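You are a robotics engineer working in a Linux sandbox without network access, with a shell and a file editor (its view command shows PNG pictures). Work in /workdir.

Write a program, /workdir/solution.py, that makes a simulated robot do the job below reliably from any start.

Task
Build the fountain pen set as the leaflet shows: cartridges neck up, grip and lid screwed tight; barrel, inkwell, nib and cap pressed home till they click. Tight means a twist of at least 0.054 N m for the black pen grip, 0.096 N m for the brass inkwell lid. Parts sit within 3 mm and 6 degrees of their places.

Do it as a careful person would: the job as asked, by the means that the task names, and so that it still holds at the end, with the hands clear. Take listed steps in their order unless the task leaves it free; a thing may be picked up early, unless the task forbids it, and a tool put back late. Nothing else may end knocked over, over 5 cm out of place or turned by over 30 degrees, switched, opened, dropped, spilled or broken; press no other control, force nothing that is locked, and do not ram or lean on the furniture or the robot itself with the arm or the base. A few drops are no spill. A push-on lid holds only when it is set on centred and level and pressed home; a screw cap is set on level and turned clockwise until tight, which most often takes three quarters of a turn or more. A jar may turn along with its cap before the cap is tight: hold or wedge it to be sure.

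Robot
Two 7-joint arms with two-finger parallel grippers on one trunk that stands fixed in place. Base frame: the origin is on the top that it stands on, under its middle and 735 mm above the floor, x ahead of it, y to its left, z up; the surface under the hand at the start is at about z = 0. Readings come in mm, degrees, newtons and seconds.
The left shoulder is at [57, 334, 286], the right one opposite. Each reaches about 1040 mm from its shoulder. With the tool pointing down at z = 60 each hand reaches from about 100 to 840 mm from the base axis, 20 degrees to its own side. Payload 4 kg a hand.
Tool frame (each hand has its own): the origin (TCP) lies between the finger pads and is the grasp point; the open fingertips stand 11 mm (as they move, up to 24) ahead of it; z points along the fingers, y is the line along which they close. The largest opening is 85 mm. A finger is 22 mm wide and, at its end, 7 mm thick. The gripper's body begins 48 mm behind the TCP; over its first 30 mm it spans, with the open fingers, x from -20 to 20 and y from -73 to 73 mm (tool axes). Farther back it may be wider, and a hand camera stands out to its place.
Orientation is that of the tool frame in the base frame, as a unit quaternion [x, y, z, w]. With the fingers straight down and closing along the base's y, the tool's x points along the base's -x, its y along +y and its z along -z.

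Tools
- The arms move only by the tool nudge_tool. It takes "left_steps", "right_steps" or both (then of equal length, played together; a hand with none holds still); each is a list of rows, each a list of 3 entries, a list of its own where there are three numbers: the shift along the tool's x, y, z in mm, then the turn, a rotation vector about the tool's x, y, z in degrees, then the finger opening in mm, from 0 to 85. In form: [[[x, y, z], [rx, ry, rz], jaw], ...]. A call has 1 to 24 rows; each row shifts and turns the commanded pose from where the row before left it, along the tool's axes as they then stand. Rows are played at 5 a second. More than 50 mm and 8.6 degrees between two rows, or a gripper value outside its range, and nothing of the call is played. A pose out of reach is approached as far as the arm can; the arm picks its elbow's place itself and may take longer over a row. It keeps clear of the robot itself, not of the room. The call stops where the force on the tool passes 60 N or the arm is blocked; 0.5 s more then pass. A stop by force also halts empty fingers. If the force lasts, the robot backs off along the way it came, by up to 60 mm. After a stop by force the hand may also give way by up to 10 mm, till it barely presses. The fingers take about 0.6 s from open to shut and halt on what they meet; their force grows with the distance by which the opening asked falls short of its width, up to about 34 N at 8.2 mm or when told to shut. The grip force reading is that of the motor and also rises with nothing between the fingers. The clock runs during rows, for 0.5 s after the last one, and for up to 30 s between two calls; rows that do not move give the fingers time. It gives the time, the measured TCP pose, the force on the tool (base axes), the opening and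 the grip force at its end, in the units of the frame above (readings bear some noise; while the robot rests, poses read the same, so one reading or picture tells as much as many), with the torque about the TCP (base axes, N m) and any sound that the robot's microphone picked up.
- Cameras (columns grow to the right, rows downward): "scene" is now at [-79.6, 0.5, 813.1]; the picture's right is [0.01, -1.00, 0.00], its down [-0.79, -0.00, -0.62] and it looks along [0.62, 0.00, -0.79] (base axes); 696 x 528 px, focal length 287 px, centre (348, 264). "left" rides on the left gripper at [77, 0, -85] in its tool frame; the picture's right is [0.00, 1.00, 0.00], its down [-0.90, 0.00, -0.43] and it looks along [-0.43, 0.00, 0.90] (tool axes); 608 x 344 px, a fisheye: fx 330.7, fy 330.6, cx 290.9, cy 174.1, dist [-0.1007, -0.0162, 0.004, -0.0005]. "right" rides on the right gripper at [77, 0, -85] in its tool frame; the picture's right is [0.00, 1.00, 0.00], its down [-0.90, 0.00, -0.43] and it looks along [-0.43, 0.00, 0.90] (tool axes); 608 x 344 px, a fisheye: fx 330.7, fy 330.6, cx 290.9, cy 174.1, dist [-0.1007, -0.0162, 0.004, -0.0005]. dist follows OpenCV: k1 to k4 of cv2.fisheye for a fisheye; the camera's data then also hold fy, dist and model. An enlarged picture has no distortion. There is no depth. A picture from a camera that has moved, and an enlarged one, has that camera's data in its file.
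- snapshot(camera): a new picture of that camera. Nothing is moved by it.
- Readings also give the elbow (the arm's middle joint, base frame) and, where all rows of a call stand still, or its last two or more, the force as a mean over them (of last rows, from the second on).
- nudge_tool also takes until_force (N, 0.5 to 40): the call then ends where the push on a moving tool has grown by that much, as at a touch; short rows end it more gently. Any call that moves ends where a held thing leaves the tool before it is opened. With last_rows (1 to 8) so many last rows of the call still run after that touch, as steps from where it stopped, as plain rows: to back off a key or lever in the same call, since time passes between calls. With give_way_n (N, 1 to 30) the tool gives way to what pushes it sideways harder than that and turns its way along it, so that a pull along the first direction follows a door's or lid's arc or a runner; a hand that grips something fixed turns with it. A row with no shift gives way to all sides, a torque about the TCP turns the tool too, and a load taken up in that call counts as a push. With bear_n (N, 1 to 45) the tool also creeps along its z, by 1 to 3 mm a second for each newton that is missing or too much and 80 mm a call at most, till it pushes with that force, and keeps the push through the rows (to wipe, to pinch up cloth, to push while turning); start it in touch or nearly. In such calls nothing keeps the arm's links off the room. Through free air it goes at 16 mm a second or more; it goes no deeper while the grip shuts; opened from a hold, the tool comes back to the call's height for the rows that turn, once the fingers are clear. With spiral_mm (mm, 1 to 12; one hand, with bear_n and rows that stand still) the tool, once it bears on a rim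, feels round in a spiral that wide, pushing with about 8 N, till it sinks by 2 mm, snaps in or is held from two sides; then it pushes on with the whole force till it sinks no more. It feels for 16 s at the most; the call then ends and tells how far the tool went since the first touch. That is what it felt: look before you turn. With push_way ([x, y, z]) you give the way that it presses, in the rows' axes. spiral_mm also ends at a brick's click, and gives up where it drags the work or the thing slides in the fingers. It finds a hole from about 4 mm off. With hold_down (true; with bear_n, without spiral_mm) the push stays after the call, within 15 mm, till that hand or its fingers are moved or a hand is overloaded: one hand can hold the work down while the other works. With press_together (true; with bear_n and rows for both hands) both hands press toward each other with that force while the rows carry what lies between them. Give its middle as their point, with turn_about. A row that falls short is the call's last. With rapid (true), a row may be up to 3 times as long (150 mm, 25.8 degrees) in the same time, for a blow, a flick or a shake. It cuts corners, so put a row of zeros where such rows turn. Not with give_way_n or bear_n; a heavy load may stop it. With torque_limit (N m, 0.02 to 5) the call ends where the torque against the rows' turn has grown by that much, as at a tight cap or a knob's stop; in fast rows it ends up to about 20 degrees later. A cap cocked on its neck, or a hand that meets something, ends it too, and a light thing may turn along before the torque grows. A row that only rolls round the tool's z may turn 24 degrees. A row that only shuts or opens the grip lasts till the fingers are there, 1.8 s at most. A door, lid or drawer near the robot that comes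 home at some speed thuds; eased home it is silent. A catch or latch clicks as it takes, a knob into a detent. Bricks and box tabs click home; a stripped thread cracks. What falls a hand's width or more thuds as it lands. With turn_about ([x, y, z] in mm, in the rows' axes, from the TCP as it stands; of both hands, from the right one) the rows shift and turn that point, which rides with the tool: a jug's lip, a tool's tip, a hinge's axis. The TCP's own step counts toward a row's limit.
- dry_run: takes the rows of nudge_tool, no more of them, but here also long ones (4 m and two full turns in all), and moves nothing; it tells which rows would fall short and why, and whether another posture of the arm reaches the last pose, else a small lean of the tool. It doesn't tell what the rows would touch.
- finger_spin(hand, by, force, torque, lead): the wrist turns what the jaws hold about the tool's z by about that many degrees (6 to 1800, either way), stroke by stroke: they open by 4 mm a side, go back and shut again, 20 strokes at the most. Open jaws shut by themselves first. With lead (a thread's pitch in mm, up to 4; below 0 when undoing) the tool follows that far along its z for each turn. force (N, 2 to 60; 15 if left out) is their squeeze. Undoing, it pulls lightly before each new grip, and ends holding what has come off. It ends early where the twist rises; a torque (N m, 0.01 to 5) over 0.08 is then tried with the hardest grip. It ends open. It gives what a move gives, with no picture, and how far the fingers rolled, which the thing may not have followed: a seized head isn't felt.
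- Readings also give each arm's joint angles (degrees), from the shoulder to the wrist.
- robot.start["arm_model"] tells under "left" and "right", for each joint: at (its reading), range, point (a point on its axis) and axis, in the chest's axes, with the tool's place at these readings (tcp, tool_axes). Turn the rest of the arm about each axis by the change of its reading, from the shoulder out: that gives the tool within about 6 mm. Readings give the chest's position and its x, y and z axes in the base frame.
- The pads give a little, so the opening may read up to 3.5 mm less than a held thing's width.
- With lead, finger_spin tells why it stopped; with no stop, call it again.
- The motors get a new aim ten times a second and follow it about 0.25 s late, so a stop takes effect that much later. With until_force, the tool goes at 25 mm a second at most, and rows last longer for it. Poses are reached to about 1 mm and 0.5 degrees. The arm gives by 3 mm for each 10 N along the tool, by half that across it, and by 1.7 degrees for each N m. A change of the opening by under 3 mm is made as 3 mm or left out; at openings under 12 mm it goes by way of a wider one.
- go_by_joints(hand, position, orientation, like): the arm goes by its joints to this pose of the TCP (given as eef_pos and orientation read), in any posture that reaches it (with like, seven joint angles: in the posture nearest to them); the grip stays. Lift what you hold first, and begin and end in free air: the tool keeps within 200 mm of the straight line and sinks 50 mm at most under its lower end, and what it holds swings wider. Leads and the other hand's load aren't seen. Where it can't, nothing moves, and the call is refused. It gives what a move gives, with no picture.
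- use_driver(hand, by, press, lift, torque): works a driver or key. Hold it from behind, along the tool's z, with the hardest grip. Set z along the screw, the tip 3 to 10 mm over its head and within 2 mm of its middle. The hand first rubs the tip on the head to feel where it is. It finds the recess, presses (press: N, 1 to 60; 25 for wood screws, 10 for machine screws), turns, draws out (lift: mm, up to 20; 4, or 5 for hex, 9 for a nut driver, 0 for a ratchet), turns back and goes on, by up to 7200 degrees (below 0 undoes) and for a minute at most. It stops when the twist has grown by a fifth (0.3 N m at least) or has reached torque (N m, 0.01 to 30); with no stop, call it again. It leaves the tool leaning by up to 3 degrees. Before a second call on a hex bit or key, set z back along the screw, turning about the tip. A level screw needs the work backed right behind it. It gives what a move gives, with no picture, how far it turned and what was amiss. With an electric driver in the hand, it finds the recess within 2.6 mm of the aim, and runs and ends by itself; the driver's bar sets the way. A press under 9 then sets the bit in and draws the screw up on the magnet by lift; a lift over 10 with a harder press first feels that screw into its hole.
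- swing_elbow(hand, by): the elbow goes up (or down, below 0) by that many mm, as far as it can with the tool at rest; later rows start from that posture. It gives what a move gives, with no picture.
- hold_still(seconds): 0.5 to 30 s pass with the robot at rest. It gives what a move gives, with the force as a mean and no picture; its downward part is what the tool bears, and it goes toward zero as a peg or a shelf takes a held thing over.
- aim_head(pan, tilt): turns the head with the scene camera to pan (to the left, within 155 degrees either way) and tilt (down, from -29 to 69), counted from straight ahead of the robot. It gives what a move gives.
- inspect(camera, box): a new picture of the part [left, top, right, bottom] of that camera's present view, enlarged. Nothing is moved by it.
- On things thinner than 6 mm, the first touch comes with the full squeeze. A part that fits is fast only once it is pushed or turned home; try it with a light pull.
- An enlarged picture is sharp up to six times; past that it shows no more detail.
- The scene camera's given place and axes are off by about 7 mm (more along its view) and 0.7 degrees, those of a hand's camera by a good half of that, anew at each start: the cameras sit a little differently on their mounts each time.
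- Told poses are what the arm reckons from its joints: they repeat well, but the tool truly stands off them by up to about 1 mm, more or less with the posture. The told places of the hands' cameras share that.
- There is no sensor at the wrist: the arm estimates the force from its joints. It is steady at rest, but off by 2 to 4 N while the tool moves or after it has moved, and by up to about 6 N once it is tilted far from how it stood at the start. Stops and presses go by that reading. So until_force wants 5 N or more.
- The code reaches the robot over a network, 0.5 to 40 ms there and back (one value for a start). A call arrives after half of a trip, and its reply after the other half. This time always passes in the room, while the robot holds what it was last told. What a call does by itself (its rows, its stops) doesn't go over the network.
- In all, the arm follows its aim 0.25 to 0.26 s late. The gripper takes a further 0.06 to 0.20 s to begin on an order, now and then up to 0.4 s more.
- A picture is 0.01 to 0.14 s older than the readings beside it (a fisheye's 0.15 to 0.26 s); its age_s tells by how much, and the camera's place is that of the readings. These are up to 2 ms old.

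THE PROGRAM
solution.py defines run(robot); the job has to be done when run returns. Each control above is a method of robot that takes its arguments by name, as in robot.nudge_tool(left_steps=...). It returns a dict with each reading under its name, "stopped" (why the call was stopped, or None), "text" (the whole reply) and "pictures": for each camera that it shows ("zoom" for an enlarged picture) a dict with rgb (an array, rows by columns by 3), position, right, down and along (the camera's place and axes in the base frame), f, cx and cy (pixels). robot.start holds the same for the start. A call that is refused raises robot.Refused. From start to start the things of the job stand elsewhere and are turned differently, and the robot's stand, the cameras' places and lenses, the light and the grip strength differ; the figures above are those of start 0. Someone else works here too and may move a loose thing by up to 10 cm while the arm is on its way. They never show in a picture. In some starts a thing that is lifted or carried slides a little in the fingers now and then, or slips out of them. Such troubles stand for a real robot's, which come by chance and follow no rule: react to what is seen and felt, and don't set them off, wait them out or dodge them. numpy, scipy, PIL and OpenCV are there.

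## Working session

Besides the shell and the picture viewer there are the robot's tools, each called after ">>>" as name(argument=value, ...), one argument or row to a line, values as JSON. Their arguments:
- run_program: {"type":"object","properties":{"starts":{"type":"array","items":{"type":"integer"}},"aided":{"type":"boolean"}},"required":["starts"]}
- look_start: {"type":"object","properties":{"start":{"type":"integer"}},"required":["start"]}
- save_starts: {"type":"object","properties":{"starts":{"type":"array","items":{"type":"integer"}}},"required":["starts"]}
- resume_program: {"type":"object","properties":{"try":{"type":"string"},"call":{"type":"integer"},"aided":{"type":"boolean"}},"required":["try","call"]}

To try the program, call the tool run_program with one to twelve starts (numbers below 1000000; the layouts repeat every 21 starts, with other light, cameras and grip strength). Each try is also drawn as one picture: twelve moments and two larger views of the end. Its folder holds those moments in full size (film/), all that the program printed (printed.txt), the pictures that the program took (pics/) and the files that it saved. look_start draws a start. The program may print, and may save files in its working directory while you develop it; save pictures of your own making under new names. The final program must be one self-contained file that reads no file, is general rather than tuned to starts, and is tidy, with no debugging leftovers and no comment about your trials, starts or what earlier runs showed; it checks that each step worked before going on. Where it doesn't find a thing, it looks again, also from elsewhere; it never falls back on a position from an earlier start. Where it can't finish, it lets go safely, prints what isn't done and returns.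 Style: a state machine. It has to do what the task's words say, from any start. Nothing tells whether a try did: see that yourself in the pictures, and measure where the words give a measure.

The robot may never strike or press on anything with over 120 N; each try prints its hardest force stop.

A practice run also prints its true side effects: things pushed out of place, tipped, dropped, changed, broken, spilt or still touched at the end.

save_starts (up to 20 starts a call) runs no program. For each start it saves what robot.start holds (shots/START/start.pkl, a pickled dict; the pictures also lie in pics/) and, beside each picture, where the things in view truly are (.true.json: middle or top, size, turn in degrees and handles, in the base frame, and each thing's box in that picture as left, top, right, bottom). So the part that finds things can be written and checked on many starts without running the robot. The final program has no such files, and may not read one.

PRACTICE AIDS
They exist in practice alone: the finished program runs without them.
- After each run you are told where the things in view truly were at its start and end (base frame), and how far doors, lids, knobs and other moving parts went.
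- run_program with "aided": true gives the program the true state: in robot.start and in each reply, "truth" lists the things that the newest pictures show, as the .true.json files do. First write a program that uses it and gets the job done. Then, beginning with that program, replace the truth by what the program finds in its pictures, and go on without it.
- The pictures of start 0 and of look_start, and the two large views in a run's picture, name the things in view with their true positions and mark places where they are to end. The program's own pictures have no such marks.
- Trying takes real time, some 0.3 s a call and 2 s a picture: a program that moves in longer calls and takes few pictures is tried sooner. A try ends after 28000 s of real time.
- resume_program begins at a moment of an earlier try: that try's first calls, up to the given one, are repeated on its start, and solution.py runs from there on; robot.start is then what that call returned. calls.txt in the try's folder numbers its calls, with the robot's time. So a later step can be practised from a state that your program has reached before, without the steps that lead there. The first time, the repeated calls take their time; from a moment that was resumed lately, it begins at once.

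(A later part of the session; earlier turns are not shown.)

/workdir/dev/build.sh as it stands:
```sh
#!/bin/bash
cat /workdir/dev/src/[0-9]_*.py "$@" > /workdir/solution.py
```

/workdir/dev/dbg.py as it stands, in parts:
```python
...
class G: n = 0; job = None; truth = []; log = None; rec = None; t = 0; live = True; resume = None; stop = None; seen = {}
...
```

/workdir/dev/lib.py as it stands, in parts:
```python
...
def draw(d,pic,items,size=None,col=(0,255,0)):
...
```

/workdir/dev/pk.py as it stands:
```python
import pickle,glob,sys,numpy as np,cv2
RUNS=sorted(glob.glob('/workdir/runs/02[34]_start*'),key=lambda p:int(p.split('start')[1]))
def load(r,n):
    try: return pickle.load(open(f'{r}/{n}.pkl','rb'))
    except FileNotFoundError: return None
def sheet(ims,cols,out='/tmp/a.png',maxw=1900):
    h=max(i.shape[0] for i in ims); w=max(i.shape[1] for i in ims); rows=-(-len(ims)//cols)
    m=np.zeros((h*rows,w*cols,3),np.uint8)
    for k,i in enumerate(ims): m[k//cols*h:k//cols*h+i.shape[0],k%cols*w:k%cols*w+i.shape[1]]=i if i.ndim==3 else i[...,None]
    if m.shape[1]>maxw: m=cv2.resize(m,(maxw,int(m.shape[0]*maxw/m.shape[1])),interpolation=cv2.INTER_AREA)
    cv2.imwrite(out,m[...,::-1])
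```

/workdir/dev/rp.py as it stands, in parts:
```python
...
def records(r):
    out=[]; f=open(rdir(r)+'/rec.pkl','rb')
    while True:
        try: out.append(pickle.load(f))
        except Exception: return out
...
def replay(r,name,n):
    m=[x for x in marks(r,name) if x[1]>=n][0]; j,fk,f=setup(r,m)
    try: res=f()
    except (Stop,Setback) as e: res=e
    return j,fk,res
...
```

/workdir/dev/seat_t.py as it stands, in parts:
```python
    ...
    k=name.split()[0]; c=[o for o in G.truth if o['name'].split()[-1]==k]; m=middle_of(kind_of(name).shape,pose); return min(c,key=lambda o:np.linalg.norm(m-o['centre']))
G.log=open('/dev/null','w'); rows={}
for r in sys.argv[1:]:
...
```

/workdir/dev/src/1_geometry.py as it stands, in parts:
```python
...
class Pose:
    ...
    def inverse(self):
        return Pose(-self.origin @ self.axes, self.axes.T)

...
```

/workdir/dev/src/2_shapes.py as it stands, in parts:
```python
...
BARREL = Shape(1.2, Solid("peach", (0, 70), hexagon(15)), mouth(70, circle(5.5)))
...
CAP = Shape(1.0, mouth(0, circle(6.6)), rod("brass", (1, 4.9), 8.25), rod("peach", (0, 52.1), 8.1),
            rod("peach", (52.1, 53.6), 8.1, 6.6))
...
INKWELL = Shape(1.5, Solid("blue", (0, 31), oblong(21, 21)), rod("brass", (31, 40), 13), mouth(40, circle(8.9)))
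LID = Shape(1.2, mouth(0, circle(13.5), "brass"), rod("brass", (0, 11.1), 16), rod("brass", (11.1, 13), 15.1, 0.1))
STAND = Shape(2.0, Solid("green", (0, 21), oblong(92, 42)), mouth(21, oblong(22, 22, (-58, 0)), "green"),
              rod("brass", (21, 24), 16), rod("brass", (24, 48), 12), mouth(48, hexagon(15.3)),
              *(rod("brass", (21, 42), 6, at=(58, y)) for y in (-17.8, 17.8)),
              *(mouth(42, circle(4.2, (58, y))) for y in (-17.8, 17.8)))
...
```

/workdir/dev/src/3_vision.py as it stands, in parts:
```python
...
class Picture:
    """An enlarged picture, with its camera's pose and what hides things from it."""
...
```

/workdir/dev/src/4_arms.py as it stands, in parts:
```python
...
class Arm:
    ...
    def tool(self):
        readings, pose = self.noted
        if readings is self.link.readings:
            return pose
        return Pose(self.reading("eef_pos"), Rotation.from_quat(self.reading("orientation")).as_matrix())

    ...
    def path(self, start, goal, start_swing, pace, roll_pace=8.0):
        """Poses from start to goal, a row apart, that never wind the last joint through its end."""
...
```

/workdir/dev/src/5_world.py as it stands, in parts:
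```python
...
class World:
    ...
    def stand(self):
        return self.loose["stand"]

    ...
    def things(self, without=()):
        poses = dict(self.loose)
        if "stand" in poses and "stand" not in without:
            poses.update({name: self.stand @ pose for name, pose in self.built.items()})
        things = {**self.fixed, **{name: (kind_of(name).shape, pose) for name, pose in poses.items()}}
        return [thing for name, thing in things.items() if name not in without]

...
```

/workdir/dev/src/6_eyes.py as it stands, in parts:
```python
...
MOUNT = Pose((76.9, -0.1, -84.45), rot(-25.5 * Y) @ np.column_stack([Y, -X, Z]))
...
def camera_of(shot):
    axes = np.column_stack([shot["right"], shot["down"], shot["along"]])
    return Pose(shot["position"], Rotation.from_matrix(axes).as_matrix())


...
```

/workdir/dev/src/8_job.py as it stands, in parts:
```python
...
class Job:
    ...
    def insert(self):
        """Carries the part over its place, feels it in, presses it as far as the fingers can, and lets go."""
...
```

```bash
cd /workdir && for f in runs/0[23]*/log.txt; do awk -v R=$(basename $(dirname $f)) '/== /{st=$4" "$5$6; sp=""} /spiral/{sp="S"} /feel_in/{print st, sp $4, $6, R}' $f; done | sed 's/INSERT //; s/_start/_/' | awk '{a[$1]=a[$1]" "$2":"$3} END{for(k in a) print k, a[k]}' | sed 's/True//g'; cd dev; python - <<'E'
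from rp import *
for x in records('033_start19'):
    if x[0]=='call' and x[1] in (158,159): print(x[4]['text'][:700]); print()
E
```

```text
barrel  :36.9 :38.2 :38.2 :36.1 :37.2 :38.6 :37.1 :37.1 :37.5 :35.5
cap  :99.9 :99.8 :99.1 :98.1 :99.6 :99.0
cartridge1  :58.5 :76.5 :59.6 :74.2 :80.5 :74.4 :81.0 :59.4 :79.6 :74.7
RESEAT  lid:
cartridge2  S:20.7 S:21.4 :22.0 :22.4 :22.9 :21.4
lid  :48.9 :49.5 :50.8 S:50.1 :49.8 :49.5
inkwell  S:14.5 S:14.2 S:13.3 :14.6 :15.2 :13.9
cartridge3  :21.4 :23.2 :21.9 :22.9 :21.5 :21.5
nib  :111.8 :112.0 :111.0 :110.4 :111.2 :111.4
grip  :88.9 :88.8 :89.5 SFalse:90.6 :88.7 :89.7 :88.2
time_s: 269.3
left_eef_pos: [243.7, 186.2, 143.0]
left_orientation: [0.95, -0.312, -0.004, 0.0]
left_force: [0.9, 0.0, 1.7]
left_torque: [-0.21, 0.04, -0.03]
left_gripper_width: 12.0
left_grasp_force: 35.9
left_joint angles: [-9.8, 12.4, -54.0, 135.3, 15.9, 38.9, -19.8]
left_elbow: [142.9, 352.0, 697.9]
right_eef_pos: [330.9, -540.4, 298.7]
right_orientation: [1.0, 0.001, 0.001, 0.001]
right_force: [0.3, 0.8, -0.4]
right_torque: [0.03, 0.16, 0.0]
right_gripper_width: 30.4
right_grasp_force: 0.1
right_joint angles: [-70.3, 8.3, -36.8, 101.0, 5.2, 72.2, 32.3]
right_elbow: [73.1, -385.9, 703.1]
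left joints allow a turn about the tool's z of: [280.0, -170.0]
chest position: [-0.0, 0.2, 285.6]
ch

time_s: 286.5
left_eef_pos: [243.4, 188.4, 142.8]
left_orientation: [0.947, -0.32, -0.006, 0.006]
left_force: [-1.8, -3.1, 11.6]
left_mean force: [0.52, -0.26, 8.46]
left_torque: [-0.16, -0.19, 0.03]
left_gripper_width: 11.5
left_grasp_force: 35.9
left_joint angles: [-10.2, 11.7, -52.6, 135.8, 13.8, 38.2, -15.6]
left_elbow: [138.1, 351.9, 699.0]
right_eef_pos: [330.9, -540.4, 298.7]
right_orientation: [1.0, 0.001, 0.002, 0.001]
right_force: [0.3, 0.8, 0.0]
right_mean force: [0.35, 0.81, -0.24]
right_torque: [0.04, 0.15, -0.01]
right_gripper_width: 30.4
right_grasp_force: 0.0
right_joint angles: [-70.3, 8.3, -36.8, 101.0, 5.2, 72.2, 32.3]
right_elbow: [73.1, -385.9, 703.1]
left joints allow a
```

```bash
cd /workdir/dev && cat src/3_vision.py && SHOW=lid python seat_t.py 026_start0 032_start1 032_start7 033_start4 033_start5 033_start9 2>&1 | cut -c1-300
```

```text
# ------------------------------------------------------------------ vision

# A material's logarithmic brightness, redness and blueness, against the board's.
TONES = {
    "cream": ((-0.5, 0.5), (-0.06, 0.02), (-0.03, 0.12)),
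    "wood": ((-0.8, 0.2), (0.12, 0.21), (-0.38, -0.18)),
    "peach": ((-1.0, 0.3), (0.24, 0.45), (-0.32, -0.05)),
    "brass": ((-1.5, 0.6), (0.05, 0.38), (-1.6, -0.45)),
    "blue": ((-1.8, 0.0), (-0.6, 0.2), (0.25, 1.3)),
    "green": ((-1.4, 0.3), (-0.45, -0.09), (-0.1, 0.12)),
    "black": ((-3.5, -1.0), (-0.08, 0.18), (-0.25, 0.15)),
    "hole": ((-4.0, -0.9), (-2.0, 2.0), (-2.0, 2.0)),
    "pale": ((-0.5, 0.4), (-0.1, 0.02), (0.09, 0.25)),
}
TONE_SLACK = vec(0.3, 0.04, 0.08)
EDGE_WEIGHTS = vec(1.0, 3.0, 1.5)
UNSURE = 0.4  # the score of a thing that is hidden
SEEN = 0.5    # the least score of a thing that shows
NO_SHIFT = np.zeros((1, 3))


def tones_of(rgb):
    red, green, blue = np.moveaxis(np.log(rgb.astype(np.float32) + 6), -1, 0)
    return np.stack([green, red - green, blue - green], -1)


def sample(image, pixels):
    flat = pixels.reshape(-1, pixels.shape[-2], 2).astype(np.float32)
    return cv2.remap(image, flat, None, cv2.INTER_LINEAR).reshape(pixels.shape[:-1] + image.shape[2:])


def thinned(rows, count):
    return rows[np.linspace(0, len(rows) - 1, min(count, len(rows))).astype(int)]


class Picture:
    """An enlarged picture, with its camera's pose and what hides things from it."""

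    def __init__(self, shot, camera, board_tone=(0, 0, 0), screens=()):
        self.camera, self.screens = camera, list(screens)
        self.focal, self.centre = shot["f"], vec(shot["cx"], shot["cy"]) - 0.5
        self.size = vec(*shot["rgb"].shape[1::-1])
        self.tones = cv2.GaussianBlur(tones_of(shot["rgb"]), (0, 0), 0.8) - np.float32(board_tone)
        self.maps = {}

    def project(self, points):
        seen = self.camera.local(points)
        return self.centre + self.focal * seen[..., :2] / np.maximum(seen[..., 2:], 1)

    def lift(self, pixel, height):
        """The point at a given height that shows at a pixel."""
        ray = self.camera.axes @ np.r_[(pixel - self.centre) / self.focal, 1]
        return self.camera.origin + ray * (height - self.camera.origin[2]) / ray[2]

    def scale(self, point):
        """Pixels for each mm."""
        return self.focal / self.camera.local(point)[2]

    def inset(self, point):
        """How far inside the picture's border a point shows, in pixels."""
        pixel = self.project(point)
        return min(*pixel, *(self.size - pixel))

    def screened(self, things, point, radius):
        """The same picture, with those of the things as screens that may hide something near a point."""
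        picture = copy.copy(self)
        picture.screens = list(self.screens)
        for shape, pose in things:
            pixels = (self.project(pose.place(shape.corners)) - self.project(point)) / self.scale(point)
            if shape is not BOARD and np.all(pixels.min(0) < radius) and np.all(pixels.max(0) > -radius):
                picture.screens.append((shape, pose))
        return picture

    def shows(self, points):
        pixels = self.project(points)
        shown = ((pixels > 2) & (pixels < self.size - 3)).all(-1)
        for shape, pose in self.screens:
            shown &= ~shape.hides(pose.local(points), pose.local(self.camera.origin))
        return shown

    def likeness(self, material):
        """From 0 to 1 for each pixel: how well its colour goes with a material."""
        if material not in self.maps:
            low, high = np.float32(TONES[material]).T
            beyond = np.maximum(np.maximum(low - self.tones, self.tones - high), 0) / np.float32(TONE_SLACK)
            self.maps[material] = np.exp(-(beyond ** 2).sum(-1))
        return self.maps[material]

    def patches(self, material, things, near):
        """The area and middle pixel of each patch of a material where no known thing shows in that colour."""
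        scale = self.scale(near)
        mask = (cv2.GaussianBlur(self.likeness(material), (0, 0), scale) > 0.5).astype(np.uint8)
        for shape, pose in [*self.screens, *things]:
            for solid in shape.solids:
                if solid.material in (material, "hole") or shape is LEAFLET:
                    hull = cv2.convexHull(np.clip(self.project(pose.place(solid.corners)), -9999, 9999).astype(np.int32))
                    cv2.fillConvexPoly(mask, hull, 0)
                    cv2.polylines(mask, [hull], True, 0, round(5 * scale) + 1)
        _, _, stats, middles = cv2.connectedComponentsWithStats(mask)
        return [(area, middle) for area, middle in zip(stats[1:, cv2.CC_STAT_AREA] / scale ** 2, middles[1:]) if area > 15]

    def tone_at(self, points):
        return np.median(sample(self.tones, self.project(points[self.shows(points)])), 0)

    def lines(self, blur):
        """For each pixel, the doubled angle of the edge there as a vector up to 1 long."""
        blur = round(max(blur, 0.8), 1)
        if blur not in self.maps:
            soft = cv2.GaussianBlur(self.tones * np.float32(EDGE_WEIGHTS), (0, 0), blur)
            down, right = (blur * slope for slope in np.gradient(soft, axis=(0, 1)))
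            power = (right ** 2 + down ** 2).sum(-1, keepdims=True) + 0.06 ** 2
            self.maps[blur] = np.stack([(right ** 2 - down ** 2).sum(-1), 2 * (right * down).sum(-1)], -1) / power
        return self.maps[blur]

    def outline(self, shape, pose):
        """The shape's edge points that show, in its own frame, and the edges' normals in the picture."""
        points, directions = shape.edges(pose.local(self.camera.origin))
        shown = self.shows(pose.place(points))
        points, directions = points[shown], directions[shown]
        along = unit(self.project(pose.place(points + 0.1 * directions)) - self.project(pose.place(points)) + 1e-9)
        return points, along[:, ::-1] * (1, -1)

    def edge_scores(self, shape, pose, shifts=NO_SHIFT, blur=0.5):
        """Up to 1 for each shift of the pose: how well the shape's edges show there."""
        points, normals = (thinned(rows, max(80000 // len(shifts), 150)) for rows in self.outline(shape, pose))
        if len(points) < 10:
            return np.zeros(len(shifts))
        doubled = np.column_stack([normals[:, 0] ** 2 - normals[:, 1] ** 2, 2 * normals.prod(1)])
        found = sample(self.lines(blur * self.scale(pose.origin)), self.project(pose.place(points) + shifts[:, None]))
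        return (found * doubled).sum(-1).mean(1)

    def scores(self, shape, pose, shifts=NO_SHIFT, blur=0.5, enough=0.7):
        """Up to 1 for each shift of the pose: how well the shape's edges and colours show there.

        The score tends to UNSURE if less than the share `enough` of the shape is in view.
        """
        skin, materials = (thinned(rows, max(160000 // len(shifts), 300)) for rows in (shape.skin, shape.materials))
        facing = ~shape.hides(skin, pose.local(self.camera.origin))
        shown = facing & self.shows(pose.place(skin))
        if shown.sum() < 5:
            return np.zeros(len(shifts))
        colours, weights = [], []
        for material in sorted(set(materials[shown])):
            spots = pose.place(skin[shown & (materials == material)])
            colours.append(sample(self.likeness(material), self.project(spots + shifts[:, None])).mean(1))
            weights.append(np.sqrt(len(spots)))
        both = (self.edge_scores(shape, pose, shifts, blur) + np.average(colours, 0, weights)) / 2
        return UNSURE + min(1.0, shown.sum() / facing.sum() / enough) * (both - UNSURE)

    def bears_out(self, shape, pose):
        """The score of a thing where it is expected; for that, a small part of it in view will do."""
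        return self.scores(shape, pose, enough=0.1)[0]

    def crossings(self, pixels, normals, reach):
        """For each pixel, the offset along its normal to the clearest edge near it, and that edge's weight."""
        steps = np.linspace(-reach - 1, reach + 1, int(4 * reach) + 5)
        rows = sample(self.tones, pixels[:, None] + steps[:, None] * normals[:, None]) * EDGE_WEIGHTS
        slope = np.linalg.norm(rows[:, 2:] - rows[:, :-2], axis=-1)
        steps = steps[1:-1]
        peaks = (slope[:, 1:-1] >= slope[:, :-2]) & (slope[:, 1:-1] > slope[:, 2:])
        merit = peaks * slope[:, 1:-1] / (slope[:, 1:-1] + 0.1) * np.exp(-(steps[1:-1] / reach) ** 2)
        best = merit.argmax(1)
        before, at, after = (slope[np.arange(len(best)), best + k] for k in range(3))
        between = (before - after) / (2 * np.minimum(before - 2 * at + after, -1e-6))
        return steps[best + 1] + np.clip(between, -1, 1) * (steps[1] - steps[0]), merit.max(1)


def line(reach, step, direction):
    return np.arange(-(reach // step), reach // step + 1)[:, None] * step * direction


def disc(reach, step, plane=(X, Y)):
    shifts = (line(reach, step, plane[0])[:, None] + line(reach, step, plane[1])).reshape(-1, 3)
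    return shifts[np.linalg.norm(shifts, axis=1) <= reach]


def search(picture, shape, poses, shifts):
    """The best of the poses, each tried at all the shifts, and its score."""
    blur = 0.6 * np.linalg.norm(np.diff(shifts, axis=0), axis=1).min()
    tried = [(picture.scores(shape, pose, shifts, blur), pose) for pose in poses]
    scores, pose = max(tried, key=lambda entry: entry[0].max())
    return pose.shifted(shifts[scores.argmax()]), scores.max()


def refine(picture, shape, start, give, frame=np.eye(3), reaches=(2.0, 1.2, 0.7, 0.5), about=None):
    """Fits the shape's edges to the picture's.

    `give` tells how far the pose may leave its start: along the frame's three axes, then round them.
    """
    about = start.place(shape.length / 2 * Z) if about is None else about
    scale = picture.scale(about)

    def moved(change):
        return start.turned(frame @ (change[3:] * give[3:]), about).shifted(frame @ (change[:3] * give[:3]))

    def misfit(change):
        gaps = ((picture.project(moved(change).place(points)) - pixels) * normals).sum(1) - offsets
        gaps = gaps / (0.25 * reach)
        return np.r_[np.sign(gaps) * np.sqrt(weights * np.log1p(gaps ** 2) * 60 / len(gaps)), change]

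    change = np.zeros(6)
    for reach in np.maximum(np.multiply(reaches, scale), 1.5):
        points, normals = picture.outline(shape, moved(change))
        if len(points) < 20:
            break
        pixels = picture.project(moved(change).place(points))
        offsets, weights = picture.crossings(pixels, normals, reach)
        change = least_squares(misfit, change, method="lm", max_nfev=60).x
    return moved(change)


('barrel', False) 0.6(0.77) 0.0(0.79) 1.6(0.78) -1.2(0.74) 1.0(0.80) 1.0(0.79)
('cartridge1', True) -1.7(0.80) -0.4(0.74) 0.3(0.76) -7.8(0.54) 0.3(0.77) 0.6(0.78)
('cartridge1', False) -0.4(0.78) -0.1(0.76) 0.3(0.76) -1.0(0.75) 0.4(0.72) 0.7(0.66)
('grip', True) 0.2(0.78) -3.1(0.78) -3.5(0.76) 0.1(0.75) 0.3(0.73) 0.1(0.80)
('grip', False) 0.5(0.74) 0.2(0.74) -1.0(0.79) -1.1(0.77) -0.2(0.80) -0.2(0.81) -0.2(0.76) -0.2(0.77) -0.0(0.75) 0.2(0.75) -0.3(0.80) -0.3(0.82)
('nib', False) 0.1(0.66) 0.0(0.64) -0.3(0.64) 0.1(0.64) -0.5(0.64) 0.4(0.63)
('cap', False) -1.8(0.63) -1.9(0.63) -3.3(0.66) -3.6(0.66) 0.2(0.64) -2.8(0.70)
('inkwell', False) -0.6(0.84) -0.3(0.83) -0.3(0.84) 0.6(0.75) 0.2(0.83) -0.5(0.85)
('lid', True) -0.0(0.74) -0.5(0.77) -0.1(0.84) NONE -1.3(0.77) 0.6(0.68) -0.5(0.77)
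('lid', False) 0.1(0.71) -0.6(0.77) -0.3(0.66) -0.3(0.72) 0.1(0.70) -0.5(0.72) 0.2(0.72)
('cartridge', False) 2.0(0.79) -0.7(0.80) 0.2(0.80) 0.5(0.84) -0.1(0.83) 1.2(0.82) -0.4(0.81) -1.2(0.79) 2.7(0.77) -0.4(0.80) 0.5(0.81) -0.3(0.75)
Traceback (most recent call last):
  File "/workdir/dev/seat_t.py", line 19, in <module>
    ims+=[ims[0]*0]*(-len(ims)%5); cv2.imwrite('/tmp/a.png',np.vstack([np.hstack(ims[i:i+5]) for i in range(0,len(ims),5)])[...,::-1])
                                                                       ~~~~~~~~~^^^^^^^^^^^^
ValueError: all the input array dimensions except for the concatenation axis must match exactly, but along dimension 0, the array at index 0 has size 300 and the array at index 1 has size 1216
```

```bash
cd /workdir/dev && cat lib.py | head -40; cat > /tmp/d.py <<'E'
import sys; sys.path.insert(0,'/workdir/dev')
from rp import *
G.log=open('/dev/null','w')
ims=[]
for meth,n in (('aim',275),('seated',284)):
    j,fk,res=replay('033_start4',meth,n)
    d=fk.shots[0]; a=j.arms[1]; tool=camera_of(d)@MOUNT.inverse(); pic=Picture(d,tool@j.eyes.mounts['right'],j.eyes.tones['right'])
    th=[t for t in j.world.things() if t[0] in (STAND,INKWELL,LID,CAP,BARREL)]
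    if meth=='seated': th.append((LID,j.world.stand@j.world.built['lid']))
    else: th.append((LID,tool@j.hold.part))
    im=draw(d,pic,th,608); ims.append(cv2.resize(im,(608,608))); ims.append(cv2.resize(d['rgb'],(608,608)))
cv2.imwrite('/tmp/a.png',np.vstack([np.hstack(ims[:2]),np.hstack(ims[2:])])[...,::-1])
E
python /tmp/d.py
```

```text
import glob,sys
sys.path.insert(0,'/workdir/dev')
from pk import *
for _f in sorted(glob.glob('/workdir/dev/src/[0-9]_*.py')): exec(compile(open(_f).read(),_f,'exec'))
np.set_printoptions(precision=2,suppress=True,linewidth=220)
_a=np.radians(25.5); MNT=Pose((76.9,-.1,-84.45),np.array([[0,1,0],[-np.cos(_a),0,-np.sin(_a)],[-np.sin(_a),0,np.cos(_a)]]).T)
def told(d): return Pose(d['position'],Rotation.from_matrix(np.column_stack([d['right'],d['down'],d['along']])).as_matrix())
def draw(d,pic,items,size=None,col=(0,255,0)):
    k=2; im=cv2.resize(d['rgb'],None,fx=k,fy=k,interpolation=cv2.INTER_CUBIC); P=[]
    for sh,po in items:
        pts,_=pic.outline(sh,po); u=(pic.project(po.place(pts))+.5)*k-.5; P.append(u)
        for a in u: cv2.circle(im,(int(round(a[0]*8)),int(round(a[1]*8))),10,col,-1,cv2.LINE_AA,3)
    if size and len(np.vstack(P)):
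        P=np.vstack(P); c=(P.min(0)+P.max(0))/2; h=(P.max(0)-P.min(0)).max()*.6+10
        M=np.array([[1,0,h-c[0]],[0,1,h-c[1]]])*size/(2*h); im=cv2.warpAffine(cv2.GaussianBlur(im,(0,0),max(.1,h/size*.7)),M,(size,size),flags=cv2.INTER_LINEAR)
    return im
def tpose(name,o):
    c=np.array(o['centre'],float); z0=o['foot_top_z'][0]
    if name=='grip' and o['tilt']>45:
        p=lying(c,o['yaw']); p=p.turned(np.cross(Z,level(o['yaw']))*(o['tilt']-90)); return Pose(c-17.5*p.axes[:,2],p.axes)
    if name=='cap' and o['tilt']>45:
        p=lying(c,o['yaw']-90); p=Pose(c,np.column_stack([level(o['yaw']),np.cross(p.axes[:,2],level(o['yaw'])),p.axes[:,2]])); return Pose(c-27*p.axes[:,2]-p.axes[:,0],p.axes)
    return upright([c[0],c[1],z0],o['yaw'])
def bundle(make,p0,sp,pics,poses,give,reaches=(2,1.2,.8,.6,.5,.5),frames=None,verbose=True):
    """make(p)->shape whose solids' corners are linear in p; edge points are tied to the solids by finite differences"""
    p=np.array(p0,float); sp=np.array(sp,float); poses=list(poses); starts=list(poses); ch=np.zeros((len(pics),6))
    for reach in reaches:
        sh=make(p); alts=[make(p+1e-3*e) for e in np.eye(len(p))]
        H=np.diag(1/sp**2); b=-(p-p0)/sp**2; keep=[]; allr=[]
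        for k,pic in enumerate(pics):
            fr=np.eye(3) if frames is None else frames[k]; ab=starts[k].place(sh.length/2*Z)
            mv=lambda c: starts[k].turned(fr@(c[3:]*give[3:]),ab).shifted(fr@(c[:3]*give[:3]))
            po=mv(ch[k]); eye=po.local(pic.camera.origin); pts,n=pic.outline(sh,po)
            if len(pts)<20: keep.append(None); continue
            u=pic.project(po.place(pts)); R=max(1.5,reach*pic.scale(ab)); off,w=pic.crossings(u,n,R); w=w/(1+(off/(.25*R))**2)/(.25*R)**2*60/len(pts); allr+=list(np.abs(off)/pic.scale(ab))
            Jp=np.zeros((len(pts),len(p)))
            for j,a in enumerate(alts):
                if isinstance(sh,Wire): q=a.points[[np.argmin(np.linalg.norm(sh.points-x,axis=1)) for x in pts]]; dq=q-pts
                else:
                    dq=np.zeros_like(pts); best=np.full(len(pts),1e9)
```

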